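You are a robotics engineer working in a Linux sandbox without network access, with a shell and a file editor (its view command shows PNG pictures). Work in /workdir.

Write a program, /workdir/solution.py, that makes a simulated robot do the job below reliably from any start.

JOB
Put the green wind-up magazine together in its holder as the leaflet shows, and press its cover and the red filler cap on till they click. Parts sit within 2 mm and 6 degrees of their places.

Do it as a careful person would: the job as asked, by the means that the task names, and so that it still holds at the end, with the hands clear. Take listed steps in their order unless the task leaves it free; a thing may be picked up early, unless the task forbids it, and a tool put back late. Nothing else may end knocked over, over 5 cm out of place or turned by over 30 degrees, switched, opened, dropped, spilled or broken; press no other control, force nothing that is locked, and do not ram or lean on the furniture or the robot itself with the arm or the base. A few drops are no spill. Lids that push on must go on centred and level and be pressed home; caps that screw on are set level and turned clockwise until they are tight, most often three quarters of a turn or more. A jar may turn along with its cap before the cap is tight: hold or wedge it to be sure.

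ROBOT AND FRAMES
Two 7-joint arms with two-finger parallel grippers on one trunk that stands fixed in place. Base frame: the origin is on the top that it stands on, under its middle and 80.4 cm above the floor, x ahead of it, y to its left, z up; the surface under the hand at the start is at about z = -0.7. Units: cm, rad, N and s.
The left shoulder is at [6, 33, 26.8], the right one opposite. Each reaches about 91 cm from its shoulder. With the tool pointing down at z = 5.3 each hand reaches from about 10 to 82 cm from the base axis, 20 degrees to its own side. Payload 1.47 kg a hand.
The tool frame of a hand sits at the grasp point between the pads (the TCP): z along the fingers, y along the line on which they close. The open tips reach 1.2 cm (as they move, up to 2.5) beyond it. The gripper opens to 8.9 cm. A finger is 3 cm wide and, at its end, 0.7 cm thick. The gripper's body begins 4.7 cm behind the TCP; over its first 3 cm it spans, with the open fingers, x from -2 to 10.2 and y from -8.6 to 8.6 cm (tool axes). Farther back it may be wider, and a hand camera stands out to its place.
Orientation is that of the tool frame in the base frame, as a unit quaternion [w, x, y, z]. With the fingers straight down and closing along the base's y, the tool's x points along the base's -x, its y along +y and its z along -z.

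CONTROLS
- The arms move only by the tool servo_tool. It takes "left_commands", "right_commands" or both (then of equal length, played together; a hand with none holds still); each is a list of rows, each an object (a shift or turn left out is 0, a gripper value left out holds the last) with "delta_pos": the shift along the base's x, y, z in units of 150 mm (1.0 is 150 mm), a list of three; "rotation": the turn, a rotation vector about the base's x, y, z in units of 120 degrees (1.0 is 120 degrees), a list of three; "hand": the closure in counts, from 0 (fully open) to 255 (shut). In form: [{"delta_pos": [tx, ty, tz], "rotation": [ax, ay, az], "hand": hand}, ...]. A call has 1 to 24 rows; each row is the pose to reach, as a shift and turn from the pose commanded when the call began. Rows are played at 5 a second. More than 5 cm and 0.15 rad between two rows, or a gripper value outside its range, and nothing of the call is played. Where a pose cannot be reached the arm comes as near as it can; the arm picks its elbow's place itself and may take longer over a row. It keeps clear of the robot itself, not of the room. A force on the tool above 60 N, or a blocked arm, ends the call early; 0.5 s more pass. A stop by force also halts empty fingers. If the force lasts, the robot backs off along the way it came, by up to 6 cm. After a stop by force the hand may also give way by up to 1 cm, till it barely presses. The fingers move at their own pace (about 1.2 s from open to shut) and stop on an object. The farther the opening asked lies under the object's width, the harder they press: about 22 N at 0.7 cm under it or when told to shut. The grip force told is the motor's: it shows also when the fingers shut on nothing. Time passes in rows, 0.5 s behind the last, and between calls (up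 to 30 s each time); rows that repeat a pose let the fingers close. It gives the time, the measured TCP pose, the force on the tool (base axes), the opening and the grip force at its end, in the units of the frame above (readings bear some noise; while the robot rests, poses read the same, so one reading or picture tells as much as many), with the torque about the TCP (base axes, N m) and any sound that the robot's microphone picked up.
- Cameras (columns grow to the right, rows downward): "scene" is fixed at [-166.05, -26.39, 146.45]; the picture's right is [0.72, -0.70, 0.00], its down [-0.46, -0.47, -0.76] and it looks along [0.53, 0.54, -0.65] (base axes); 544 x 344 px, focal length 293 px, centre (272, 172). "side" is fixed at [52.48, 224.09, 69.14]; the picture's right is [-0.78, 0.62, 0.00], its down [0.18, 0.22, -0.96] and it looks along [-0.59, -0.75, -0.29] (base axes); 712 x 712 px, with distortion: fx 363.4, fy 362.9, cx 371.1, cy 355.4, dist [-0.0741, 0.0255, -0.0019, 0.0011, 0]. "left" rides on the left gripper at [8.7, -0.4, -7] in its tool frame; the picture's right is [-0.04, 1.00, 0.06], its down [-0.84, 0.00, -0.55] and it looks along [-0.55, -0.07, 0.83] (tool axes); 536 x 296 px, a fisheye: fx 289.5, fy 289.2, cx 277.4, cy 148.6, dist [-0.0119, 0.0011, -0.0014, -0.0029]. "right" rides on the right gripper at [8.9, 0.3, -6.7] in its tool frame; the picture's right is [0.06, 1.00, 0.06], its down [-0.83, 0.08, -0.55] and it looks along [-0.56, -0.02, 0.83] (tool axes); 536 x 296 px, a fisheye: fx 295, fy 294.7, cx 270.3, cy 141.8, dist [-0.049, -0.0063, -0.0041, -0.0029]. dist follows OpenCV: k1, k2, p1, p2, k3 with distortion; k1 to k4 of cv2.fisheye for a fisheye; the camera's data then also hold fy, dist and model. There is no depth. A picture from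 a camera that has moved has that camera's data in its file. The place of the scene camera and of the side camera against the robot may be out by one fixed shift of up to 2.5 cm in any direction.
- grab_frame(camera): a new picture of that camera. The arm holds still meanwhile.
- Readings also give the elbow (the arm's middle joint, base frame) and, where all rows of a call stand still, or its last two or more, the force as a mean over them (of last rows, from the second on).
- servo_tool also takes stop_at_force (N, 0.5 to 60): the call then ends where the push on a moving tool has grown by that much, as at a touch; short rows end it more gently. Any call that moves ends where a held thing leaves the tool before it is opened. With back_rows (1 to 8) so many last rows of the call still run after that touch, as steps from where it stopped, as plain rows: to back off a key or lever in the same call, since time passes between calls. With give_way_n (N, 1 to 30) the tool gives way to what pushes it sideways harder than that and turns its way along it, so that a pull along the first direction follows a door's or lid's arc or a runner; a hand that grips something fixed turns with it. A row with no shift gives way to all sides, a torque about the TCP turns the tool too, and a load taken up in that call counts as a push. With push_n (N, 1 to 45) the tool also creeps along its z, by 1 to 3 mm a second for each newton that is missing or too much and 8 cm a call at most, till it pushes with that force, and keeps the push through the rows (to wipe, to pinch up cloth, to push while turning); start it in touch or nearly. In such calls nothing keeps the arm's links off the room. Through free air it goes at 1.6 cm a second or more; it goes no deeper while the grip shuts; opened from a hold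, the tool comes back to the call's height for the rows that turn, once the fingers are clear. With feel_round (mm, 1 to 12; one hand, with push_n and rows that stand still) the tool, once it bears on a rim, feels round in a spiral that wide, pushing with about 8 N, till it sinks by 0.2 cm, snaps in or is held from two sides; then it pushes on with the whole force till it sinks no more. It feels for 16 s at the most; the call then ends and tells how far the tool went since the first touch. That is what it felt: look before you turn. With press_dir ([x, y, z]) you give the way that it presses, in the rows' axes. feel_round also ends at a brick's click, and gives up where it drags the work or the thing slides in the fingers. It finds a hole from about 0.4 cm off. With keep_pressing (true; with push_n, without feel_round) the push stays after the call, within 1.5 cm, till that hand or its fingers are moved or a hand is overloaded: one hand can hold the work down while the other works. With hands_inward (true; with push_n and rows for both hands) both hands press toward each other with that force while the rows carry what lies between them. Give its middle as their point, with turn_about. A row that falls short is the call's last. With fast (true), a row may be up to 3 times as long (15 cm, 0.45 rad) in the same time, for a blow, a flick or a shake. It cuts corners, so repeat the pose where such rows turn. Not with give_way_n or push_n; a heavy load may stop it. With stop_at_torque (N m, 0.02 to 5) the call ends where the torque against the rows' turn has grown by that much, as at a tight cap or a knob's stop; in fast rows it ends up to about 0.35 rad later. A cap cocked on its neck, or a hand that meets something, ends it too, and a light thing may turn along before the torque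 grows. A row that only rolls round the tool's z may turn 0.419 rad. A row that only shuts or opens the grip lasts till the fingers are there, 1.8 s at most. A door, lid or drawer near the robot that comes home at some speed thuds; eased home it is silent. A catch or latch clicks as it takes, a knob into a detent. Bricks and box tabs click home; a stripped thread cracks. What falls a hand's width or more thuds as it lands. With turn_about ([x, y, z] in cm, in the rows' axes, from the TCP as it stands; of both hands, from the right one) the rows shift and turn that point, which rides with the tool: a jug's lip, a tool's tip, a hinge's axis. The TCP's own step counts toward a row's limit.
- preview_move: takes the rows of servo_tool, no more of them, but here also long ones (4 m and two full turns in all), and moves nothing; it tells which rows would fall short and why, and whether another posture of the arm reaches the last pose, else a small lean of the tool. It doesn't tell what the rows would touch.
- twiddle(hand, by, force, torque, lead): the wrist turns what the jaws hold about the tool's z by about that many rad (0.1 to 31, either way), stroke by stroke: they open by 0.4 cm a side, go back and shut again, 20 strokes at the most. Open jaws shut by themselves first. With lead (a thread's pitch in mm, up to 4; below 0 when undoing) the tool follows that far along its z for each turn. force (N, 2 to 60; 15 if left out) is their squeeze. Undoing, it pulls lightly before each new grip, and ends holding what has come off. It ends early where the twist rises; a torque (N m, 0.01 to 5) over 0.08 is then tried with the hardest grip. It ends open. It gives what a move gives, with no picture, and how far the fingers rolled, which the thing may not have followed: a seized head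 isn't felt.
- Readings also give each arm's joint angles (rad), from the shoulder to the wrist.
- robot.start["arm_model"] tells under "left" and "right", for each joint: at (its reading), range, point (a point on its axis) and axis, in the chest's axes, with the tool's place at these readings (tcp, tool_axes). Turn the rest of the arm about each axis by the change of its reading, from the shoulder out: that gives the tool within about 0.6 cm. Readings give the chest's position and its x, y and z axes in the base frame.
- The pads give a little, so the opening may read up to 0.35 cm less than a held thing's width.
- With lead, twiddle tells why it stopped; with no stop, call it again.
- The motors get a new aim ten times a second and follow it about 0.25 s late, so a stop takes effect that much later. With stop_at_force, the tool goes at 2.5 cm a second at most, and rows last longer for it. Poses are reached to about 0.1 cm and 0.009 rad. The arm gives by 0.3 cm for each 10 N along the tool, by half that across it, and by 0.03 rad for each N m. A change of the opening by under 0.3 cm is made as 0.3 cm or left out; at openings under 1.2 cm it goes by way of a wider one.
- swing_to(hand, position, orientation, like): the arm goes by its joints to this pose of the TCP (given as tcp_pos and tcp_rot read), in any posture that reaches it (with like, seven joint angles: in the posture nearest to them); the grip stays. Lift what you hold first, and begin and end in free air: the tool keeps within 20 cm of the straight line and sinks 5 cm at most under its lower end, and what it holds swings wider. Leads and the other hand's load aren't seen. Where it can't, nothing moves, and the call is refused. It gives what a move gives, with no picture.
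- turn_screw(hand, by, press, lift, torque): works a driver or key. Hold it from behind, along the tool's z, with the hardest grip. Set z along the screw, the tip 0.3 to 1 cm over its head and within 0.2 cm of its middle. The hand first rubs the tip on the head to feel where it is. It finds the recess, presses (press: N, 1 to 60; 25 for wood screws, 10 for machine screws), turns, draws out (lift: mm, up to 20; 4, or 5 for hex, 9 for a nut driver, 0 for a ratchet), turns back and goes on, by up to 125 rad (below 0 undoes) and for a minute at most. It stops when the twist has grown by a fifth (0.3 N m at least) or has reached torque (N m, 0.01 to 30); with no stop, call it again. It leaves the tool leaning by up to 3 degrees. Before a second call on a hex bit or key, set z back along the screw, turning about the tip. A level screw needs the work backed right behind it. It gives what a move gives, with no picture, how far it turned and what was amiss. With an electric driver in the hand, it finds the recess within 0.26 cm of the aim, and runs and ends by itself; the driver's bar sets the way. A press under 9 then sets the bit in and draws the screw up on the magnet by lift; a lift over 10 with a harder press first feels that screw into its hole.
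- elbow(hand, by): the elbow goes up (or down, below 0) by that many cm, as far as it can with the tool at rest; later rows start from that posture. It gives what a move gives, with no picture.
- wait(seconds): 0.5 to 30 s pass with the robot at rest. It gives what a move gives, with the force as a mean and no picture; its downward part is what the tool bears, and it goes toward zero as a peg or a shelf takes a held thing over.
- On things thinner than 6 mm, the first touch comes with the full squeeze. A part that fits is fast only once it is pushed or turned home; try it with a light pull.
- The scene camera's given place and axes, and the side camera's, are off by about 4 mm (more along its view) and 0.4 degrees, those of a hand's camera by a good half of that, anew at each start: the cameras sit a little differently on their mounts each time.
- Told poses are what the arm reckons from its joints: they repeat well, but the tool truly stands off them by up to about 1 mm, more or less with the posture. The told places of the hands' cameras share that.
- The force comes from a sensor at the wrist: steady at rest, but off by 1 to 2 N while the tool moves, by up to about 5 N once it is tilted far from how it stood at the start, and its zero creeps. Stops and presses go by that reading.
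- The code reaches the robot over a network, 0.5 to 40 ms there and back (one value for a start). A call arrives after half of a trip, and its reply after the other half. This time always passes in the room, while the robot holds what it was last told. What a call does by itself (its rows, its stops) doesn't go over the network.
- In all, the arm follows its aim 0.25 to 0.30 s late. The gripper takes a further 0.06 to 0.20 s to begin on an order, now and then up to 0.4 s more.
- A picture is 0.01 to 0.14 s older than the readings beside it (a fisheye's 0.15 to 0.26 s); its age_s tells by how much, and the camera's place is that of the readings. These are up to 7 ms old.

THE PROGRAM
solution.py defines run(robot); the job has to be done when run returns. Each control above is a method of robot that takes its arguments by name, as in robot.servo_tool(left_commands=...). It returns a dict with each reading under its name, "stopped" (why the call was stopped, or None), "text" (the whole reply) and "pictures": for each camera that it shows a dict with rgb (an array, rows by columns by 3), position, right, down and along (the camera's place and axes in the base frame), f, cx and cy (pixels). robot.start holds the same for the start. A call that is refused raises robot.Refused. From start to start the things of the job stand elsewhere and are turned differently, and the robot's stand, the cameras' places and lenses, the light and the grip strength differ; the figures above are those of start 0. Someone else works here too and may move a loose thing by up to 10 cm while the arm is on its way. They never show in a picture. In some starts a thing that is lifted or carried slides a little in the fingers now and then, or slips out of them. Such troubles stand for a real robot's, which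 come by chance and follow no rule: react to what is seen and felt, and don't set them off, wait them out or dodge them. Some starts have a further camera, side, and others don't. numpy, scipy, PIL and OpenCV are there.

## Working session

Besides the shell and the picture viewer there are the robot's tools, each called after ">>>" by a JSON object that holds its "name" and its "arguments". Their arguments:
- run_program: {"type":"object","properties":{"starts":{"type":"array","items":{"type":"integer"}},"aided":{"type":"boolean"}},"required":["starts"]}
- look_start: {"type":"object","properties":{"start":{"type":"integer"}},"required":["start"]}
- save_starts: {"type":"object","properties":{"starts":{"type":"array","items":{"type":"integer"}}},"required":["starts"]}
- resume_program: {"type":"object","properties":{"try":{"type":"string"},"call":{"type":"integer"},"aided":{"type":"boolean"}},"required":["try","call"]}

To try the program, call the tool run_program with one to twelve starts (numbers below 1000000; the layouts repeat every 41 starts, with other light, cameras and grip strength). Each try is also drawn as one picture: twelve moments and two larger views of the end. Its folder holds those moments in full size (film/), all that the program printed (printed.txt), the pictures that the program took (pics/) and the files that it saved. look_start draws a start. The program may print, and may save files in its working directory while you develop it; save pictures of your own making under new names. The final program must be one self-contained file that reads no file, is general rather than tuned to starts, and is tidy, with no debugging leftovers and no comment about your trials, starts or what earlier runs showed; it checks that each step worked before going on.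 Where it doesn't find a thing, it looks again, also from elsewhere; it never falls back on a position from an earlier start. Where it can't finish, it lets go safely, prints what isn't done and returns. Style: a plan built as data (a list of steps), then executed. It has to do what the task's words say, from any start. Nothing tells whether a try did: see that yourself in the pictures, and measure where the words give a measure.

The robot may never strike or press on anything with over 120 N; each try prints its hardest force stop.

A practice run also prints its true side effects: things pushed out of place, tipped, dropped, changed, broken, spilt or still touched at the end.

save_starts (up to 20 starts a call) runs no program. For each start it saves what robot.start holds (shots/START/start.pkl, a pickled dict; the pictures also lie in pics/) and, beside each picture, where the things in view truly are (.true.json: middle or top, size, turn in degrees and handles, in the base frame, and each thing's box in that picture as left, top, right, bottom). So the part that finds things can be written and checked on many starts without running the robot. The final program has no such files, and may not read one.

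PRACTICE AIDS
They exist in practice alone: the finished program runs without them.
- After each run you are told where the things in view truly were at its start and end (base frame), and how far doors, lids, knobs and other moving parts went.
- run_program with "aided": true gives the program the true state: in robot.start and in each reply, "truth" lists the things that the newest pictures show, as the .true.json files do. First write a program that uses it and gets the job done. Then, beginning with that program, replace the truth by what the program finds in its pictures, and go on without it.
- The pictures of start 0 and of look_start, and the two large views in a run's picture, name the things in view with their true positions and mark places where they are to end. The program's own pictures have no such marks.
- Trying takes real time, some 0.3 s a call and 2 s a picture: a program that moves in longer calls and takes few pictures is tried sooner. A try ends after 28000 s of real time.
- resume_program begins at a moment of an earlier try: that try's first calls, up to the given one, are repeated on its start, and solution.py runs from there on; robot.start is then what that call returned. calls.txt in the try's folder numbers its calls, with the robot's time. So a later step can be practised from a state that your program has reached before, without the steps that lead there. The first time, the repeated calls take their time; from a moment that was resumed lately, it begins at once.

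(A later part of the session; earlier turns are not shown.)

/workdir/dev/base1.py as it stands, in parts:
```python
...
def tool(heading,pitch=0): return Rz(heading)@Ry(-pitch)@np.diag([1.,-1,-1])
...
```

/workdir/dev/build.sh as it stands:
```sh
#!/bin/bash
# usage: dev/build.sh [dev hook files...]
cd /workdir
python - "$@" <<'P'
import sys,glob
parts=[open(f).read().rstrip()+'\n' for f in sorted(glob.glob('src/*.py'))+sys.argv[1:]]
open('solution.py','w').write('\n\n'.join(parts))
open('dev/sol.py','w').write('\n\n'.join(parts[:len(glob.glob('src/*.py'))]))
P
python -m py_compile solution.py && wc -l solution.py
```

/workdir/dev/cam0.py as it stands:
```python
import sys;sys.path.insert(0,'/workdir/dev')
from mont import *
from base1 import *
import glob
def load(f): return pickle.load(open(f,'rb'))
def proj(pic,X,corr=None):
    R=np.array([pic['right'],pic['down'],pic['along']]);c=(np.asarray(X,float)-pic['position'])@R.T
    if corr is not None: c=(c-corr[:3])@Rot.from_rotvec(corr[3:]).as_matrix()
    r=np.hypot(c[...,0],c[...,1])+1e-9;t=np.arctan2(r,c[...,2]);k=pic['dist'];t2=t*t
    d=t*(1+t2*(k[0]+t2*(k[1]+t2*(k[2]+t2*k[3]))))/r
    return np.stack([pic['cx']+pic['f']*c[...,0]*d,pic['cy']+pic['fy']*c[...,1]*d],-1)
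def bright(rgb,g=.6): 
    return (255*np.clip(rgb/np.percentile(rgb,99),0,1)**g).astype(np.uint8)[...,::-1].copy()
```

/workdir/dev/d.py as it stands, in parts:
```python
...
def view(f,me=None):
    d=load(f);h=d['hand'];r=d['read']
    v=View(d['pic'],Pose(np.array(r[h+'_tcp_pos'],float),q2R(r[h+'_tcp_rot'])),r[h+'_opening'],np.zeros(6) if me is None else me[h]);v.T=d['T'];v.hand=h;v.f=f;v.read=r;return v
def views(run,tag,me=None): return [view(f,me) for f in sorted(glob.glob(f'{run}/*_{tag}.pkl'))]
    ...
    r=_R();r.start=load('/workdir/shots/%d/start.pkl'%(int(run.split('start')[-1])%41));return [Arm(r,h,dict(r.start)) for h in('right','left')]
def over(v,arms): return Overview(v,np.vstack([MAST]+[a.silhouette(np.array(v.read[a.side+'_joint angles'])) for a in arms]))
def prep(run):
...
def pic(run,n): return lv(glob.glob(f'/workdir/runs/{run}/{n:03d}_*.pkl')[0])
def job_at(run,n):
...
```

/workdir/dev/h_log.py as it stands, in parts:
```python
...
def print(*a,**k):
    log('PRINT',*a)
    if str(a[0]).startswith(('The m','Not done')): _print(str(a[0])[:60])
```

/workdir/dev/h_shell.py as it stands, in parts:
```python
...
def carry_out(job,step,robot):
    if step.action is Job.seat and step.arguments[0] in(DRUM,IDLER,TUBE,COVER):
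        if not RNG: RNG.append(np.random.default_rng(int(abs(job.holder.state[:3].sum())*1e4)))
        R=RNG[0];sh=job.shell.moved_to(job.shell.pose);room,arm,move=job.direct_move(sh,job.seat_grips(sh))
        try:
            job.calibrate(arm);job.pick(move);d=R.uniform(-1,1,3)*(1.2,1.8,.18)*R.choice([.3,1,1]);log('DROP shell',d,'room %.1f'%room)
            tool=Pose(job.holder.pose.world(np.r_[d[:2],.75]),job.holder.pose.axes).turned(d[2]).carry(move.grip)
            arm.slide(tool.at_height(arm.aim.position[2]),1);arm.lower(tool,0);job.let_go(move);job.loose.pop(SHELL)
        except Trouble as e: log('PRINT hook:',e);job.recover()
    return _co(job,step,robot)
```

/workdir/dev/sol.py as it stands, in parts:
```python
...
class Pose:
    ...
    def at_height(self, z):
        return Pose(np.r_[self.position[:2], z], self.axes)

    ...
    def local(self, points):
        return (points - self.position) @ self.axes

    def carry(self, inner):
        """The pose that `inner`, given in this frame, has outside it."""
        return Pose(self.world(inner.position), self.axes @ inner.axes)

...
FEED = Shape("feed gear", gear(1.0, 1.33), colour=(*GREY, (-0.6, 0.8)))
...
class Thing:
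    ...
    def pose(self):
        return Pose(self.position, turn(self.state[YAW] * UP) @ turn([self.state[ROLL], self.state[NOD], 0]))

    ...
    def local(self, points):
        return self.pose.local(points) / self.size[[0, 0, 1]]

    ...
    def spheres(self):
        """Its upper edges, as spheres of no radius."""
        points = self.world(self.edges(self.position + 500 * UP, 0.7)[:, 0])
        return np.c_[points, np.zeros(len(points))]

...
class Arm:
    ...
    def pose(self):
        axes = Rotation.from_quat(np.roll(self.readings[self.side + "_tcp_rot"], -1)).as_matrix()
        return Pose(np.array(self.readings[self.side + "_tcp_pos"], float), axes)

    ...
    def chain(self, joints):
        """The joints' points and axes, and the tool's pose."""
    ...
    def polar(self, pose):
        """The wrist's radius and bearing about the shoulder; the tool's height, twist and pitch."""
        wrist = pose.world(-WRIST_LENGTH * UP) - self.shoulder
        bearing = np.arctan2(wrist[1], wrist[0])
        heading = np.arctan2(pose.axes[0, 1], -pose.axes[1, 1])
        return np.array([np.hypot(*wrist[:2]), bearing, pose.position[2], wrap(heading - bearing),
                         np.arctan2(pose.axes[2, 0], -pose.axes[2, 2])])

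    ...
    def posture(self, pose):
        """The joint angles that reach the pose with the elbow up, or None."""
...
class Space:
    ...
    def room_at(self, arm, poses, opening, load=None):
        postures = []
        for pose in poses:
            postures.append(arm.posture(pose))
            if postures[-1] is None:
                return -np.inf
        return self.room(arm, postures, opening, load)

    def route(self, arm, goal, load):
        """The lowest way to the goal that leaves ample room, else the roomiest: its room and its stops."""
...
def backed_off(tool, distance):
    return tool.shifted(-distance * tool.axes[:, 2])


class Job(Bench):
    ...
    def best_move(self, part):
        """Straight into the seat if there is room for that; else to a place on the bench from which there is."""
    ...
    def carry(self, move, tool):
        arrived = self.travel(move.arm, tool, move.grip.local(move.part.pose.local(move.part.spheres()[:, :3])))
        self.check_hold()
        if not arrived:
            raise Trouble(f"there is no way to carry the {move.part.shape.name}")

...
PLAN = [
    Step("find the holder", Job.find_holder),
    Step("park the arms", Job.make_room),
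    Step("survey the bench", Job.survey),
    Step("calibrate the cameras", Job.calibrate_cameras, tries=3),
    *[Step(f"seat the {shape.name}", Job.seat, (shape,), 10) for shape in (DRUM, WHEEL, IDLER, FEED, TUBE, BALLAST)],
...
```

>>> {"name": "run_program", "arguments": {"starts": [1012,1013,1014,1015,1016,1017,1018,1019,1020,1021,1022,1023]}}

```text
start 1012: the program ran to its end; ended at 1396 s after 799 calls; force stops 0; side effects: none; picture: runs/031_start1012/film.png
truly, at the start (base frame, cm): winding wheel middle [15.7, 1.5, 0.5], turned 128.0 degrees; spring drum middle [20.7, 42.5, 0.5], turned -9.0 degrees; idler gear middle [12.1, 22.1, 0.5], turned -18.0 degrees; feed gear middle [31.9, 11.6, 0.5], turned 56.0 degrees; orange feed tube middle [26.2, -7.8, 0.5], turned -14.0 degrees; ballast weight middle [25.1, 36.3, 0.5], turned 89.0 degrees; green magazine cover middle [41.2, 7.1, 0.4], turned -90.0 degrees; red filler cap middle [19.9, 23.1, 0.3], turned 139.0 degrees; magazine leaflet middle [54.9, 13.8, 12.3], turned -87.0 degrees; green magazine shell middle [23.6, 9.7, 1.4], turned -86.0 degrees; brass thumb nut middle [26.1, -36.1, 4.6], turned -86.0 degrees
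truly, at the end (base frame, cm): winding wheel middle [23.1, 16.5, 1.6], turned 134.0 degrees; spring drum middle [23.3, 13.0, 1.6], turned -111.0 degrees; idler gear middle [22.4, 10.3, 1.6], turned 90.0 degrees; feed gear middle [23.6, 8.4, 1.6], turned 60.0 degrees; orange feed tube middle [25.6, 4.1, 1.6], turned -86.0 degrees; ballast weight middle [23.1, 4.4, 1.6], turned 94.0 degrees; green magazine cover middle [31.5, 10.6, 0.4], turned -90.0 degrees; red filler cap middle [19.9, 23.1, 0.3], turned 139.0 degrees
Trying to lay the cover on: the green magazine cover is not in the fingers.
Trying to lay the cover on: the fingers could not close on the green magazine cover.
Trying to lay the cover on: the fingers could not close on the green magazine cover.
Trying to lay the cover on: the fingers could not close on the green magazine cover.
Trying to lay the cover on: the fingers could not close on the green magazine cover.
Trying to lay the cover on: the fingers could not close on the green magazine cover.
Trying to lay the cover on: the fingers could not close on the green magazine cover.
Trying to lay the cover on: the fingers could not close on the green magazine cover.
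Trying to lay the cover on: the fingers could not close on the green magazine cover.
Trying to lay the cover on: the fingers could not close on the green magazine cover.
Not done: lay the cover on; press the cover till it clicks; set the filler cap in; press the filler cap till it clicks.

start 1013: the program ran to its end; ended at 822 s after 497 calls; force stops 0; side effects: none; picture: runs/031_start1013/film.png
truly, at the start (base frame, cm): winding wheel middle [22.8, 12.0, 0.3], turned 6.0 degrees; spring drum middle [7.2, 13.5, 0.3], turned -28.0 degrees; idler gear middle [27.5, -27.6, 0.3], turned 9.0 degrees; feed gear middle [46.0, -9.4, 0.3], turned 9.0 degrees; orange feed tube middle [34.7, -2.7, 0.3], turned -1.0 degrees; ballast weight middle [21.6, 3.8, 0.3], turned -133.0 degrees; green magazine cover middle [13.9, -15.8, 0.1], turned -55.0 degrees; magazine leaflet middle [47.4, 14.6, 12.8], turned -46.0 degrees; loader leaflet middle [80.8, -22.0, 12.8], turned -48.0 degrees; black crank middle [56.6, -45.7, 5.4], turned -48.0 degrees; brass thumb nut middle [50.8, -39.9, 4.7], turned -48.0 degrees; grey loader cover middle [55.8, -44.8, 3.5], turned -48.0 degrees; brass thumb nut middle [60.1, -50.2, 4.7], turned -48.0 degrees; blue loader body middle [56.2, -45.3, 3.0], turned -48.0 degrees; red scrap tray middle [76.4, -46.7, 0.5], turned -40.0 degrees; yellow pellet bottle middle [39.0, -19.8, 6.1], turned -112.0 degrees
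truly, at the end (base frame, cm): winding wheel middle [15.7, -0.7, 1.5], turned 2.0 degrees; spring drum middle [18.3, -3.6, 1.5], turned -122.0 degrees; ballast weight middle [24.0, -11.2, 1.5], turned 132.0 degrees; green magazine cover middle [20.8, -6.3, 2.1], turned -48.0 degrees; red filler cap middle [24.3, -10.5, 3.4], turned -143.0 degrees
The magazine is assembled.

start 1014: the program ran to its end; ended at 902 s after 560 calls; force stops 0; side effects: none; picture: runs/031_start1014/film.png
truly, at the start (base frame, cm): winding wheel middle [24.0, 27.2, 0.7], turned 114.0 degrees; spring drum middle [35.4, 3.0, 0.7], turned 82.0 degrees; idler gear middle [8.6, 5.8, 0.7], turned 149.0 degrees; feed gear middle [27.0, 6.8, 0.7], turned 172.0 degrees; orange feed tube middle [5.1, 18.4, 0.7], turned -19.0 degrees; ballast weight middle [27.6, 38.4, 0.7], turned 160.0 degrees; green magazine cover middle [12.3, -18.9, 0.5], turned -154.0 degrees; red filler cap middle [34.3, -7.6, 0.5], turned -175.0 degrees; magazine leaflet middle [56.4, -2.5, 12.5], turned -93.0 degrees; green magazine shell middle [19.4, 5.0, 1.8], turned -88.0 degrees; gallery leaflet middle [34.1, 89.2, 12.5], turned -88.0 degrees
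truly, at the end (base frame, cm): winding wheel middle [19.2, 12.1, 2.0], turned 116.0 degrees; spring drum middle [19.3, 8.5, 2.0], turned 100.0 degrees; feed gear middle [19.5, 3.8, 2.0], turned 174.0 degrees; orange feed tube middle [21.4, -0.7, 2.0], turned -87.0 degrees; ballast weight middle [18.8, -0.4, 2.0], turned 93.0 degrees; green magazine cover middle [19.4, 5.1, 2.7], turned -88.0 degrees; red filler cap middle [19.4, -0.1, 4.0], turned 158.0 degrees
Trying to seat the ballast weight: the ballast weight is not where it was seen.
Trying to lay the cover on: there is no way to the green magazine cover.
The magazine is assembled.

start 1015: the program ran to its end; ended at 778 s after 478 calls; force stops 0; side effects: none; picture: runs/031_start1015/film.png
truly, at the start (base frame, cm): winding wheel middle [19.4, 19.7, -0.1], turned 95.0 degrees; spring drum middle [36.5, 66.0, -0.1], turned 165.0 degrees; idler gear middle [12.8, 51.9, -0.1], turned -122.0 degrees; feed gear middle [37.4, 35.8, -0.1], turned -94.0 degrees; orange feed tube middle [22.2, 26.9, -0.1], turned 24.0 degrees; ballast weight middle [21.5, 64.0, -0.1], turned -12.0 degrees; green magazine cover middle [33.3, 46.7, -0.2], turned -76.0 degrees; red filler cap middle [12.0, 45.1, -0.2], turned 34.0 degrees; loader leaflet middle [65.2, -6.4, 12.7], turned -83.0 degrees; brass thumb nut middle [28.8, -4.0, 4.2], turned -83.0 degrees; yellow pellet bottle middle [37.6, 19.6, 6.2], turned 177.0 degrees; black crank middle [30.1, -11.7, 4.8], turned -83.0 degrees; wooden roof middle [3.8, 80.3, 1.3], turned -17.0 degrees; grey loader cover middle [30.0, -10.5, 3.0], turned -83.0 degrees; brass thumb nut middle [30.3, -17.1, 4.2], turned -83.0 degrees; blue loader body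 middle [30.0, -11.1, 2.5], turned -83.0 degrees
truly, at the end (base frame, cm): spring drum middle [23.3, 47.2, 1.1], turned 156.0 degrees; orange feed tube middle [26.1, 38.0, 1.1], turned -83.0 degrees; ballast weight middle [23.5, 38.1, 1.1], turned -83.0 degrees; green magazine cover middle [23.7, 43.7, 1.7], turned -83.0 degrees; red filler cap middle [24.1, 38.5, 2.9], turned 70.0 degrees
Trying to calibrate the cameras: the right camera could not be calibrated on the holder.
The magazine is assembled.

start 1016: the program ran to its end; ended at 802 s after 504 calls; force stops 0; side effects: none; picture: runs/031_start1016/film.png
truly, at the start (base frame, cm): spring drum middle [41.5, 26.1, 0.6], turned 117.0 degrees; idler gear middle [20.4, -8.0, 0.6], turned -39.0 degrees; feed gear middle [17.1, 9.7, 0.6], turned 43.0 degrees; orange feed tube middle [35.8, -22.0, 0.6], turned -7.0 degrees; ballast weight middle [40.6, -9.6, 0.6], turned 62.0 degrees; green magazine cover middle [45.5, 7.1, 0.5], turned -101.0 degrees; red filler cap middle [13.7, 18.2, 0.5], turned 123.0 degrees; yellow pellet bottle middle [25.9, 25.8, 7.0], turned 60.0 degrees; magazine leaflet middle [65.0, 5.2, 14.1], turned -88.0 degrees; green magazine shell middle [28.6, 3.4, 1.7], turned -89.0 degrees; pen pot middle [51.0, 44.8, 5.0], turned 52.0 degrees; brass thumb nut middle [28.8, -45.3, 5.0], turned -89.0 degrees
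truly, at the end (base frame, cm): winding wheel middle [28.5, 10.8, 1.9], turned 124.0 degrees; spring drum middle [28.5, 7.1, 1.9], turned 118.0 degrees; feed gear middle [28.6, 2.1, 1.9], turned 59.0 degrees; orange feed tube middle [30.4, -2.6, 1.9], turned -90.0 degrees; ballast weight middle [27.7, -2.1, 1.9], turned 91.0 degrees; green magazine cover middle [28.6, 3.5, 2.5], turned -89.0 degrees; red filler cap middle [28.4, -1.9, 3.7], turned 123.0 degrees
Trying to seat the winding wheel: the winding wheel was not found.
The magazine is assembled.

start 1017: the program ran to its end; ended at 978 s after 600 calls; force stops 0; side effects: none; picture: runs/031_start1017/film.png
truly, at the start (base frame, cm): winding wheel middle [31.0, 1.3, 0.6], turned 170.0 degrees; spring drum middle [28.5, 31.9, 0.6], turned 63.0 degrees; idler gear middle [35.0, 24.1, 0.6], turned -145.0 degrees; feed gear middle [32.2, -14.7, 0.6], turned -128.0 degrees; orange feed tube middle [32.0, 15.1, 0.6], turned 165.0 degrees; ballast weight middle [10.2, 41.2, 0.6], turned -105.0 degrees; green magazine cover middle [40.6, 10.7, 0.5], turned 99.0 degrees; red filler cap middle [11.6, 5.1, 0.5], turned -172.0 degrees; magazine leaflet middle [58.8, 10.2, 14.9], turned -90.0 degrees; pen pot middle [51.3, 50.9, 4.9], turned 9.0 degrees; wooden roof middle [8.2, 56.4, 1.8], turned 7.0 degrees; green magazine shell middle [22.6, 10.0, 1.6], turned -90.0 degrees
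truly, at the end (base frame, cm): winding wheel middle [22.6, 17.0, 1.8], turned -133.0 degrees; spring drum middle [22.6, 13.4, 1.8], turned 63.0 degrees; orange feed tube middle [24.4, 4.1, 1.8], turned -89.0 degrees; ballast weight middle [21.8, 4.5, 1.8], turned 90.0 degrees; green magazine cover middle [22.6, 10.0, 2.4], turned -90.0 degrees; red filler cap middle [22.5, 4.8, 3.6], turned -156.0 degrees
Trying to seat the winding wheel: the winding wheel is not where it was seen.
Trying to lay the cover on: something lies where the green magazine cover was to go.
Trying to lay the cover on: the green magazine cover is not in the fingers.
The magazine is assembled.

start 1018: the program ran to its end; ended at 884 s after 543 calls; force stops 0; side effects: none; picture: runs/031_start1018/film.png
truly, at the start (base frame, cm): winding wheel middle [32.7, -12.3, 0.2], turned -96.0 degrees; spring drum middle [25.4, 30.0, 0.2], turned -33.0 degrees; idler gear middle [17.0, 44.0, 0.2], turned -28.0 degrees; feed gear middle [6.2, 11.2, 0.2], turned -83.0 degrees; orange feed tube middle [9.1, 19.3, 0.2], turned 76.0 degrees; ballast weight middle [37.0, 44.8, 0.2], turned -13.0 degrees; green magazine cover middle [39.0, -2.7, 0.1], turned 145.0 degrees; red filler cap middle [12.1, 5.1, 0.1], turned -89.0 degrees; magazine leaflet middle [58.9, 14.3, 13.9], turned -83.0 degrees; yellow pellet bottle middle [38.4, 59.0, 6.4], turned -176.0 degrees; green magazine shell middle [22.5, 12.8, 1.4], turned -84.0 degrees
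truly, at the end (base frame, cm): winding wheel middle [21.6, 20.0, 1.6], turned -61.0 degrees; spring drum middle [22.0, 16.3, 1.6], turned -117.0 degrees; feed gear middle [22.6, 11.4, 1.6], turned 174.0 degrees; orange feed tube middle [24.9, 7.0, 1.6], turned -83.0 degrees; ballast weight middle [22.2, 7.2, 1.6], turned -84.0 degrees; green magazine cover middle [22.5, 12.8, 2.3], turned -83.0 degrees; red filler cap middle [22.9, 7.5, 3.6], turned -68.0 degrees
The magazine is assembled.

start 1019: the program ran to its end; ended at 942 s after 580 calls; force stops 0; side effects: none; picture: runs/031_start1019/film.png
truly, at the start (base frame, cm): winding wheel middle [19.9, 41.3, 0.0], turned 87.0 degrees; spring drum middle [11.1, 47.4, 0.0], turned 84.0 degrees; idler gear middle [25.7, 26.4, 0.0], turned -74.0 degrees; feed gear middle [35.2, 66.4, 0.0], turned 110.0 degrees; orange feed tube middle [20.8, 50.2, 0.0], turned -168.0 degrees; ballast weight middle [34.4, 50.4, 0.0], turned 56.0 degrees; green magazine cover middle [47.8, 33.7, -0.1], turned 75.0 degrees; red filler cap middle [21.3, 26.9, -0.1], turned 81.0 degrees; pen pot middle [44.3, 9.9, 4.2], turned -104.0 degrees; brass thumb nut middle [30.6, -9.0, 4.9], turned -91.0 degrees; black crank middle [30.8, -17.3, 5.6], turned -91.0 degrees; grey loader cover middle [30.9, -16.1, 3.5], turned -91.0 degrees; wooden roof middle [17.8, 77.7, 1.2], turned 11.0 degrees; blue loader body middle [30.8, -16.7, 3.0], turned -91.0 degrees; loader leaflet middle [69.2, -16.9, 12.4], turned -91.0 degrees; brass thumb nut middle [30.3, -23.2, 4.9], turned -91.0 degrees
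truly, at the end (base frame, cm): winding wheel middle [32.1, 44.0, 1.4], turned -47.0 degrees; spring drum middle [32.0, 40.1, 1.4], turned 52.0 degrees; feed gear middle [32.0, 34.9, 1.4], turned -33.0 degrees; orange feed tube middle [33.7, 29.8, 1.4], turned -91.0 degrees; ballast weight middle [31.0, 30.4, 1.4], turned 89.0 degrees; green magazine cover middle [32.0, 36.3, 2.1], turned -91.0 degrees; red filler cap middle [31.6, 30.7, 3.4], turned 170.0 degrees
The magazine is assembled.

start 1020: the program ran to its end; ended at 693 s after 442 calls; force stops 0; side effects: none; picture: runs/031_start1020/film.png
truly, at the start (base frame, cm): winding wheel middle [35.0, -18.2, -0.1], turned -162.0 degrees; spring drum middle [54.0, 18.4, -0.1], turned 6.0 degrees; idler gear middle [46.1, 27.3, -0.1], turned -146.0 degrees; feed gear middle [21.3, 5.8, -0.1], turned -141.0 degrees; orange feed tube middle [13.6, 8.0, -0.1], turned -71.0 degrees; ballast weight middle [22.2, -0.4, -0.1], turned -67.0 degrees; green magazine cover middle [43.0, 9.8, -0.2], turned -95.0 degrees; red filler cap middle [48.1, -5.7, -0.2], turned 170.0 degrees; pen pot middle [31.0, 30.6, 4.3], turned 1.0 degrees; magazine leaflet middle [68.0, -2.6, 13.5], turned -96.0 degrees; green magazine shell middle [31.4, 3.6, 0.9], turned -95.0 degrees; brass thumb nut middle [27.1, -43.8, 4.2], turned -95.0 degrees; wooden roof middle [21.1, 48.7, 1.1], turned -5.0 degrees
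truly, at the end (base frame, cm): winding wheel middle [32.1, 10.8, 1.2], turned -136.0 degrees; spring drum middle [31.8, 7.1, 1.2], turned 68.0 degrees; orange feed tube middle [32.8, -2.6, 1.2], turned -95.0 degrees; ballast weight middle [30.1, -1.9, 1.2], turned -95.0 degrees; green magazine cover middle [31.5, 3.6, 1.8], turned -95.0 degrees; red filler cap middle [30.9, -1.7, 3.0], turned 165.0 degrees
Trying to seat the idler gear: the idler gear is not in the fingers.
The magazine is assembled.

start 1021: the program ran to its end; ended at 1280 s after 671 calls; force stops 0; side effects: none; picture: runs/031_start1021/film.png
truly, at the start (base frame, cm): winding wheel middle [21.2, -6.1, 0.3], turned -107.0 degrees; spring drum middle [7.1, 16.7, 0.3], turned 43.0 degrees; idler gear middle [31.7, 26.3, 0.3], turned -176.0 degrees; feed gear middle [5.9, 24.9, 0.3], turned -94.0 degrees; orange feed tube middle [10.9, 10.7, 0.3], turned 26.0 degrees; ballast weight middle [20.8, 32.3, 0.3], turned -150.0 degrees; green magazine cover middle [32.3, -9.6, 0.2], turned -95.0 degrees; red filler cap middle [34.3, 5.6, 0.2], turned -176.0 degrees; magazine leaflet middle [56.6, 11.4, 14.3], turned -85.0 degrees; green magazine shell middle [21.5, 8.1, 1.3], turned -85.0 degrees; pen pot middle [41.9, 50.6, 4.5], turned 160.0 degrees; yellow pellet bottle middle [58.8, 50.4, 6.5], turned -138.0 degrees
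truly, at the end (base frame, cm): winding wheel middle [20.9, 15.5, 1.5], turned -100.0 degrees; spring drum middle [21.2, 11.7, 1.5], turned -147.0 degrees; idler gear middle [20.3, 8.8, 1.5], turned -171.0 degrees; feed gear middle [21.7, 6.8, 1.5], turned -11.0 degrees; orange feed tube middle [13.2, 8.1, 0.0], turned -7.0 degrees; ballast weight middle [20.8, 32.3, 0.3], turned -150.0 degrees; green magazine cover middle [32.3, -9.6, 0.2], turned -95.0 degrees; red filler cap middle [34.3, 5.6, 0.2], turned -176.0 degrees
Trying to seat the orange feed tube: the orange feed tube is not in the fingers.
Trying to seat the orange feed tube: the fingers could not close on the orange feed tube.
Trying to seat the orange feed tube: the fingers could not close on the orange feed tube.
Trying to seat the orange feed tube: the fingers could not close on the orange feed tube.
Trying to seat the orange feed tube: the fingers could not close on the orange feed tube.
Trying to seat the orange feed tube: there is no way to the orange feed tube.
Trying to seat the orange feed tube: no hand has room to take the orange feed tube.
Trying to seat the orange feed tube: the fingers could not close on the orange feed tube.
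Trying to seat the orange feed tube: the fingers could not close on the orange feed tube.
Trying to seat the orange feed tube: there is no way to the orange feed tube.
Not done: seat the orange feed tube; seat the ballast weight; lay the cover on; press the cover till it clicks; set the filler cap in; press the filler cap till it clicks.

start 1022: the program ran to its end; ended at 670 s after 407 calls; force stops 0; side effects: none; picture: runs/031_start1022/film.png
truly, at the start (base frame, cm): winding wheel middle [45.3, 3.5, 0.6], turned 144.0 degrees; spring drum middle [44.0, 17.4, 0.6], turned 35.0 degrees; idler gear middle [13.4, 0.4, 0.6], turned 121.0 degrees; feed gear middle [25.1, 15.5, 0.6], turned -124.0 degrees; orange feed tube middle [40.3, -10.5, 0.6], turned -76.0 degrees; ballast weight middle [34.4, -25.5, 0.6], turned 133.0 degrees; green magazine cover middle [36.5, 4.4, 0.5], turned -90.0 degrees; red filler cap middle [21.6, -9.9, 0.5], turned -84.0 degrees; yellow pellet bottle middle [33.8, 28.7, 6.8], turned -10.0 degrees; green magazine shell middle [27.2, 1.9, 1.7], turned -87.0 degrees; magazine leaflet middle [63.2, 3.9, 12.7], turned -87.0 degrees; pen pot middle [48.0, 37.1, 4.8], turned -32.0 degrees; brass thumb nut middle [29.7, -49.9, 5.3], turned -87.0 degrees
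truly, at the end (base frame, cm): winding wheel middle [26.8, 9.7, 1.9], turned 147.0 degrees; spring drum middle [27.0, 5.7, 1.9], turned -111.0 degrees; idler gear middle [26.0, 2.7, 1.9], turned 94.0 degrees; feed gear middle [27.3, 0.5, 1.9], turned -106.0 degrees; orange feed tube middle [29.5, -4.4, 1.9], turned -87.0 degrees; ballast weight middle [26.7, -4.0, 1.9], turned 94.0 degrees; green magazine cover middle [27.2, 1.9, 2.6], turned -87.0 degrees; red filler cap middle [27.3, -3.7, 3.9], turned 175.0 degrees
The magazine is assembled.

start 1023: the program ran to its end; ended at 704 s after 452 calls; force stops 0; side effects: none; picture: runs/031_start1023/film.png
truly, at the start (base frame, cm): winding wheel middle [30.8, -0.4, 0.2], turned -142.0 degrees; spring drum middle [31.6, 22.8, 0.2], turned 47.0 degrees; idler gear middle [23.6, 23.3, 0.2], turned 15.0 degrees; feed gear middle [36.3, 14.0, 0.2], turned -108.0 degrees; orange feed tube middle [30.0, -10.5, 0.2], turned -99.0 degrees; ballast weight middle [38.1, 31.9, 0.2], turned 50.0 degrees; green magazine cover middle [40.4, -0.6, 0.0], turned 82.0 degrees; red filler cap middle [16.0, 4.3, 0.0], turned 96.0 degrees; magazine leaflet middle [59.8, 8.7, 13.8], turned -90.0 degrees; green magazine shell middle [23.4, 8.6, 1.2], turned -90.0 degrees; brass thumb nut middle [23.1, -40.4, 4.6], turned -90.0 degrees
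truly, at the end (base frame, cm): winding wheel middle [23.3, 16.2, 1.4], turned 142.0 degrees; spring drum middle [23.4, 12.3, 1.4], turned 46.0 degrees; orange feed tube middle [25.2, 2.4, 1.4], turned -90.0 degrees; ballast weight middle [22.5, 2.9, 1.4], turned -90.0 degrees; green magazine cover middle [23.4, 8.7, 2.0], turned -90.0 degrees; red filler cap middle [23.2, 3.2, 3.3], turned 21.0 degrees
The magazine is assembled.
```

```bash
cd /workdir && dev/build.sh dev/h_log.py
```

```text
2075 solution.py
```

>>> {"name": "run_program", "arguments": {"starts": [1012,1021,1017], "aided": true}}

```text
start 1012: the program ran to its end; ended at 856 s after 515 calls; force stops 0; side effects: none; picture: runs/032_start1012/film.png
truly, at the start (base frame, cm): winding wheel middle [15.7, 1.5, 0.5], turned 128.0 degrees; spring drum middle [20.7, 42.5, 0.5], turned -9.0 degrees; idler gear middle [12.1, 22.1, 0.5], turned -18.0 degrees; feed gear middle [31.9, 11.6, 0.5], turned 56.0 degrees; orange feed tube middle [26.2, -7.8, 0.5], turned -14.0 degrees; ballast weight middle [25.1, 36.3, 0.5], turned 89.0 degrees; green magazine cover middle [41.2, 7.1, 0.4], turned -90.0 degrees; red filler cap middle [19.9, 23.1, 0.3], turned 139.0 degrees; magazine leaflet middle [54.9, 13.8, 12.3], turned -87.0 degrees; green magazine shell middle [23.6, 9.7, 1.4], turned -86.0 degrees; brass thumb nut middle [26.1, -36.1, 4.6], turned -86.0 degrees
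truly, at the end (base frame, cm): winding wheel middle [23.1, 16.5, 1.6], turned 134.0 degrees; spring drum middle [23.3, 13.0, 1.6], turned -111.0 degrees; idler gear middle [22.4, 10.3, 1.6], turned 90.0 degrees; feed gear middle [23.6, 8.4, 1.6], turned 60.0 degrees; orange feed tube middle [25.6, 4.0, 1.6], turned -86.0 degrees; ballast weight middle [23.0, 4.3, 1.6], turned 94.0 degrees; green magazine cover middle [23.5, 9.7, 2.2], turned -86.0 degrees; red filler cap middle [23.7, 4.7, 3.4], turned -37.0 degrees
The magazine is assembled.

start 1021: the program ran to its end; ended at 822 s after 521 calls; force stops 0; side effects: none; picture: runs/032_start1021/film.png
truly, at the start (base frame, cm): winding wheel middle [21.2, -6.1, 0.3], turned -107.0 degrees; spring drum middle [7.1, 16.7, 0.3], turned 43.0 degrees; idler gear middle [31.7, 26.3, 0.3], turned -176.0 degrees; feed gear middle [5.9, 24.9, 0.3], turned -94.0 degrees; orange feed tube middle [10.9, 10.7, 0.3], turned 26.0 degrees; ballast weight middle [20.8, 32.3, 0.3], turned -150.0 degrees; green magazine cover middle [32.3, -9.6, 0.2], turned -95.0 degrees; red filler cap middle [34.3, 5.6, 0.2], turned -176.0 degrees; magazine leaflet middle [56.6, 11.4, 14.3], turned -85.0 degrees; green magazine shell middle [21.5, 8.1, 1.3], turned -85.0 degrees; pen pot middle [41.9, 50.6, 4.5], turned 160.0 degrees; yellow pellet bottle middle [58.8, 50.4, 6.5], turned -138.0 degrees
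truly, at the end (base frame, cm): winding wheel middle [20.9, 15.4, 1.5], turned -100.0 degrees; spring drum middle [21.2, 11.6, 1.5], turned -85.0 degrees; idler gear middle [20.3, 8.8, 1.5], turned -171.0 degrees; feed gear middle [6.0, 24.9, 0.3], turned -94.0 degrees; orange feed tube middle [10.9, 10.7, 0.3], turned 26.0 degrees; ballast weight middle [20.8, 32.3, 0.3], turned -150.0 degrees; green magazine cover middle [32.3, -9.6, 0.2], turned -95.0 degrees; red filler cap middle [34.3, 5.6, 0.2], turned -176.0 degrees; pen pot middle [41.9, 50.6, 4.5], turned 160.0 degrees; yellow pellet bottle middle [58.8, 50.4, 6.5], turned -138.0 degrees; magazine leaflet middle [56.6, 11.4, 14.3], turned -85.0 degrees
  return _methods._mean(a, axis=axis, dtype=dtype,
  ret = ret.dtype.type(ret / rcount)
Not done: seat the feed gear; seat the orange feed tube; sea

start 1017: the program ran to its end; ended at 445 s after 280 calls; force stops 0; side effects: none; picture: runs/032_start1017/film.png
truly, at the start (base frame, cm): winding wheel middle [31.0, 1.3, 0.6], turned 170.0 degrees; spring drum middle [28.5, 31.9, 0.6], turned 63.0 degrees; idler gear middle [35.0, 24.1, 0.6], turned -145.0 degrees; feed gear middle [32.2, -14.7, 0.6], turned -128.0 degrees; orange feed tube middle [32.0, 15.1, 0.6], turned 165.0 degrees; ballast weight middle [10.2, 41.2, 0.6], turned -105.0 degrees; green magazine cover middle [40.6, 10.7, 0.5], turned 99.0 degrees; red filler cap middle [11.6, 5.1, 0.5], turned -172.0 degrees; magazine leaflet middle [58.8, 10.2, 14.9], turned -90.0 degrees; pen pot middle [51.3, 50.9, 4.9], turned 9.0 degrees; wooden roof middle [8.2, 56.4, 1.8], turned 7.0 degrees; green magazine shell middle [22.6, 10.0, 1.6], turned -90.0 degrees
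truly, at the end (base frame, cm): winding wheel middle [31.0, 1.3, 0.6], turned 170.0 degrees; spring drum middle [14.5, 33.8, 1.4], turned 41.0 degrees; idler gear middle [35.0, 24.1, 0.6], turned -145.0 degrees; feed gear middle [32.2, -14.7, 0.6], turned -128.0 degrees; orange feed tube middle [32.0, 15.1, 0.6], turned 165.0 degrees; ballast weight middle [10.2, 41.2, 0.6], turned -105.0 degrees; green magazine cover middle [40.6, 10.7, 0.5], turned 99.0 degrees
Not done: seat the spring drum; seat the winding wheel; seat
```

```bash
cd /workdir; python dev/rep.py 032 | cut -c1-330; dev/dg 032_start1021 "===== seat the feed" 40; echo; dev/dg 032_start1017 "===== seat the spring" 36; echo; dev/dg 032_start1012 "===== lay" 16; grep "find_part feed" runs/032_start1021/log.txt | sed -E 's/find_part feed gear //; s/ \([0-9.]+s\)//; s/true //; s/,[-0-9.]+$//' | tr '\n' '|' | cut -c1-700
```

```text
1012(L28) calls 515 t 856.3 cpu 54 MB 252 relays 3 ref 0 | tube+0.79 tube 0.12,-0.15,0.00 yaw -0 The magazine is assembled.
1017(L33) calls 280 t 445.2 cpu 110 MB 253 relays 0 ref 0 | SLIP drum is not in fingers. drum was not found. no hand has room to take drum.x8 Not done: seat drum; seat wheel
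1021(L37) calls 516 t 822.2 cpu 141 MB 249 relays 3 ref 5 | fingers could not close on drum. re is no way to carry feed . Setting it down: re is no way to carry feed geax4 feed was not found.x9 Not done: seat feed ; seat tub
===== seat #299|@052 mv right F 0.5 p-0.48 |@054 pick -0.02|! there is no way to carry .|! there is no way to carry .|! there is no way to carry .|! there is no way to carry .|! there is no way to carry .|recover -0.04|! was not found.|@059 bl 0v nan d0 tilt 0 z 0.0 0.22,0.39,0.04|! was not found.|@063 bl 0v nan d0 tilt 0 z 0.0 0.15,0.18,0.04|! was not found.|@069 bl 0v nan d0 tilt 0 z 0.0 0.19,-0.07,0.04|! was not found.|@074 bl 0v nan d0 tilt 0 z 0.0 0.24,0.23,0.04|! was not found.|@079 bl 0v nan d0 tilt 0 z 0.0 -0.02,0.05,0.04|! was not found.|@083 bl 0v nan d0 tilt 0 z 0.0 0.28,0.15,0.04|! was not found.|@089 bl 0v nan d0 tilt 0 z 0.0 0.07,0.08,0.04|! was not found.|@094 bl 0v nan d0 tilt 0 z 0.0 0.17,0.26,0.04|! was not found.|! seat ; seat the orange feed tube; seat the ballast weight; lay the cover on; press the cover till it clicks; set the filler cap in; press the filler cap till it clicks.|

===== seat #130|@022 mv right T 1.6 p0.00 |@024 pick 0.00|#153 SLIP|@025 ! is not in the fingers.|@030 bl 5v 0.30 d14 tilt 102 z 0.0 1.89,6.80,-0.10 TILT 101|bl 5v 0.30 d14 tilt 102 z 0.0 1.89,6.80,-0.10 TILT 101|! was not found.|@040 bl 2v 0.55 d1 tilt 102 z -0.0 -0.07,-0.06,-0.09 TILT 101|! no hand has room to take .|@042 bl 2v 0.58 d0 tilt 102 z -0.0 -0.09,-0.09,-0.09 TILT 101|! no hand has room to take .|@044 bl 2v 0.55 d0 tilt 102 z -0.0 -0.06,-0.09,-0.09 TILT 101|! no hand has room to take .|@046 bl 2v 0.58 d0 tilt 102 z -0.0 -0.06,-0.09,-0.09 TILT 101|! no hand has room to take .|@048 bl 2v 0.59 d0 tilt 102 z -0.0 -0.08,-0.10,-0.09 TILT 101|! no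 hand has room to take .|@050 bl 2v 0.58 d0 tilt 102 z -0.0 -0.05,-0.05,-0.09 TILT 101|! no hand has room to take .|@052 bl 2v 0.56 d0 tilt 102 z -0.0 -0.04,-0.08,-0.09 TILT 101|! no hand has room to take .|@054 bl 2v 0.58 d0 tilt 102 z -0.0 -0.07,-0.08,-0.09 TILT 101|! no hand has room to take .|! seat ; seat the winding wheel; seat the idler gear; seat the feed gear; seat the orange feed tube; seat the ballast weight; lay the cover on; press the cover till it clicks; set the filler cap in; press the filler cap till it clicks.|

===== lay the cover on #429|@070 mv right T 0.3 p0.00 |@072 pick -0.03|@074 insert -0.07|touch -0.02|@075 chk 0.58 -0.09,-0.06,-0.04 yaw 0|===== press the cover till it clicks #463|touch 0.18|touch 0.06|===== set the filler cap in #471|@076 mv right T 1.3 p0.00 |@078 pick -0.00|@080 insert 0.01|touch 0.02|@081 chk 0.69 -0.05,0.07,-0.03|===== press the filler cap till it clicks #505|
[0.42] 0.21,0.17|[0.48] 0.11,0.23|[0.42] -0.09,0.15|[0.64] -0.09,0.15|[0.60] -0.09,0.15|[0.00] NONE|[0.00] NONE|[0.44] 0.22,0.39|[0.15] 0.22,0.39|[0.00] NONE|[0.37] 0.15,0.18|[0.00] NONE|[0.00] NONE|[0.42] 0.19,-0.07|[0.15] 0.19,-0.07|[0.00] NONE|[0.43] 0.24,0.23|[0.15] 0.24,0.23|[0.00] NONE|[0.51] -0.02,0.05|[0.15] -0.02,0.05|[0.00] NONE|[0.31] 0.28,0.15|[0.00] NONE|[0.00] NONE|[0.38] 0.07,0.08|[0.00] NONE|[0.00] NONE|[0.43] 0.17,0.26|[0.15] 0.17,0.26|[0.00] NONE|
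```

```bash
cd /workdir
sed -n '/pic 054_/,/pic 055_/p' runs/032_start1021/log.txt | grep -vE "pic |inhand|support" | sed -E 's/ F \[[^]]*\]//; s/ \([0-9.]+s\)//; s/ t[0-9.]+ / /; s/it found no way.*//; s/PRINT.*/!/' | cut -c1-210 | head -30
```

```text
  #320 servo r [5.1, 21.87, 4.31] w 3.5 0.1 {'stop_at_force': 6} 
  #321 servo r [5.37, 22.79, 2.52] w 3.5 0.0 {'stop_at_force': 3.5} 
lower pick -0.02 xy [ 0.003 -0.006]
  #322 servo r [5.38, 22.78, 2.53] w 2.01 27.9  
  #323 servo r [5.4, 22.78, 6.67] w 2.01 27.6  
route right [ 9. 13.  7.] room -3.1 n4
!
route right [ 8. 20.  7.] room -4.9 n2
!
route right [12. 21.  7.] room -1.2 n4
!
route right [11. 19.  7.] room -5.9 n4
!
route right [ 5. 23.  7.] room -1.5 n1
!
  #324 servo r [5.3, 22.78, 2.52] w 2.01 28.5 {'stop_at_force': 3.5} {'stopped': "stopped in row 22 (right hand): the force on the tool changed by as much as was asked; the commanded pose now lies on the row's 
lower recover -0.04 xy [-0.067 -0.016]
  #325 servo r [5.4, 22.82, 2.5] w 3.53 0.1  
  #326 servo r [5.41, 22.75, 6.75] w 3.53 0.0  
  #327 servo r [5.4, 22.81, 10.36] w 3.53 0.0  
route right [ 27. -48.  56.] room -2.3 n3
route right [ 27. -48.  56.] room -inf n0
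route right [ 27. -48.  56.] room -inf n0
route right [ 27. -48.  56.] room -inf n0
route right [ 27. -48.  56.] room -inf n0
route right [ 27. -48.  56.] room -inf n0
find_part feed gear [0.00] NONE
route right [ 27. -48.  56.] room -inf n0
route right [ 27. -48.  56.] room -inf n0
route right [ 27. -48.  56.] room -inf n0
```

```bash
cd /workdir/dev
cat > t63.py <<'E'
from d import *
j=job_at('032_start1021',54);a=j.working;v=pic('032_start1021',54);p=j.loose[FEED]
def put(a,pose):
    a.readings[a.side+'_joint angles']=a.posture(pose);a.aim=pose;a.readings[a.side+'_opening']=2.0
m=j.best_move(p);t=m.part.pose.carry(m.grip);print(m.arm.side,t.position,t.axes[:,2],'actual',v.tool.axes[:,2],a.polar(v.tool))
g=j.holder.pose.carry(m.goal).carry(m.grip);g=g.at_height(6.7);print('goal',g.position,a.polar(g))
here=Pose(np.array([5.4,22.78,6.67]),v.tool.axes);load=m.grip.local(m.part.pose.local(m.part.spheres()[:,:3]))
for nm,s in (('grip',here.at_height(2.5)),('up',here),('back3',backed_off(here,3)),('back6',backed_off(here,6)),('up10',here.at_height(10.4))):
    put(a,s);r=j.space.route(a,g,load);r2=j.space.route(a,a.chain(a.parking)[2],load)
    print(nm,'room %.1f'%j.space.room_at(a,[s],2.,load),'route %.1f n%d park %.1f'%(r[0],len(r[1]),r2[0]))
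print('goal room %.1f'%j.space.room_at(a,[g],2.,load))
E
OMP_NUM_THREADS=1 python t63.py
```

```text
right [ 5.37 22.78  2.55] [ 0.12  0.46 -0.88] actual [ 0.13  0.46 -0.88] [43.21  1.67  5.2   2.78 -0.5 ]
goal [ 9.04 13.44  6.7 ] [46.8   1.25  6.7  -1.42 -0.5 ]
grip room 0.5 route 0.1 n1 park 1.4
up room 0.1 route -3.1 n4 park 0.1
back3 room 0.1 route -0.0 n2 park 0.4
back6 room 0.5 route 1.8 n2 park 1.0
up10 room -3.5 route -2.7 n2 park -2.1
goal room 4.2
```

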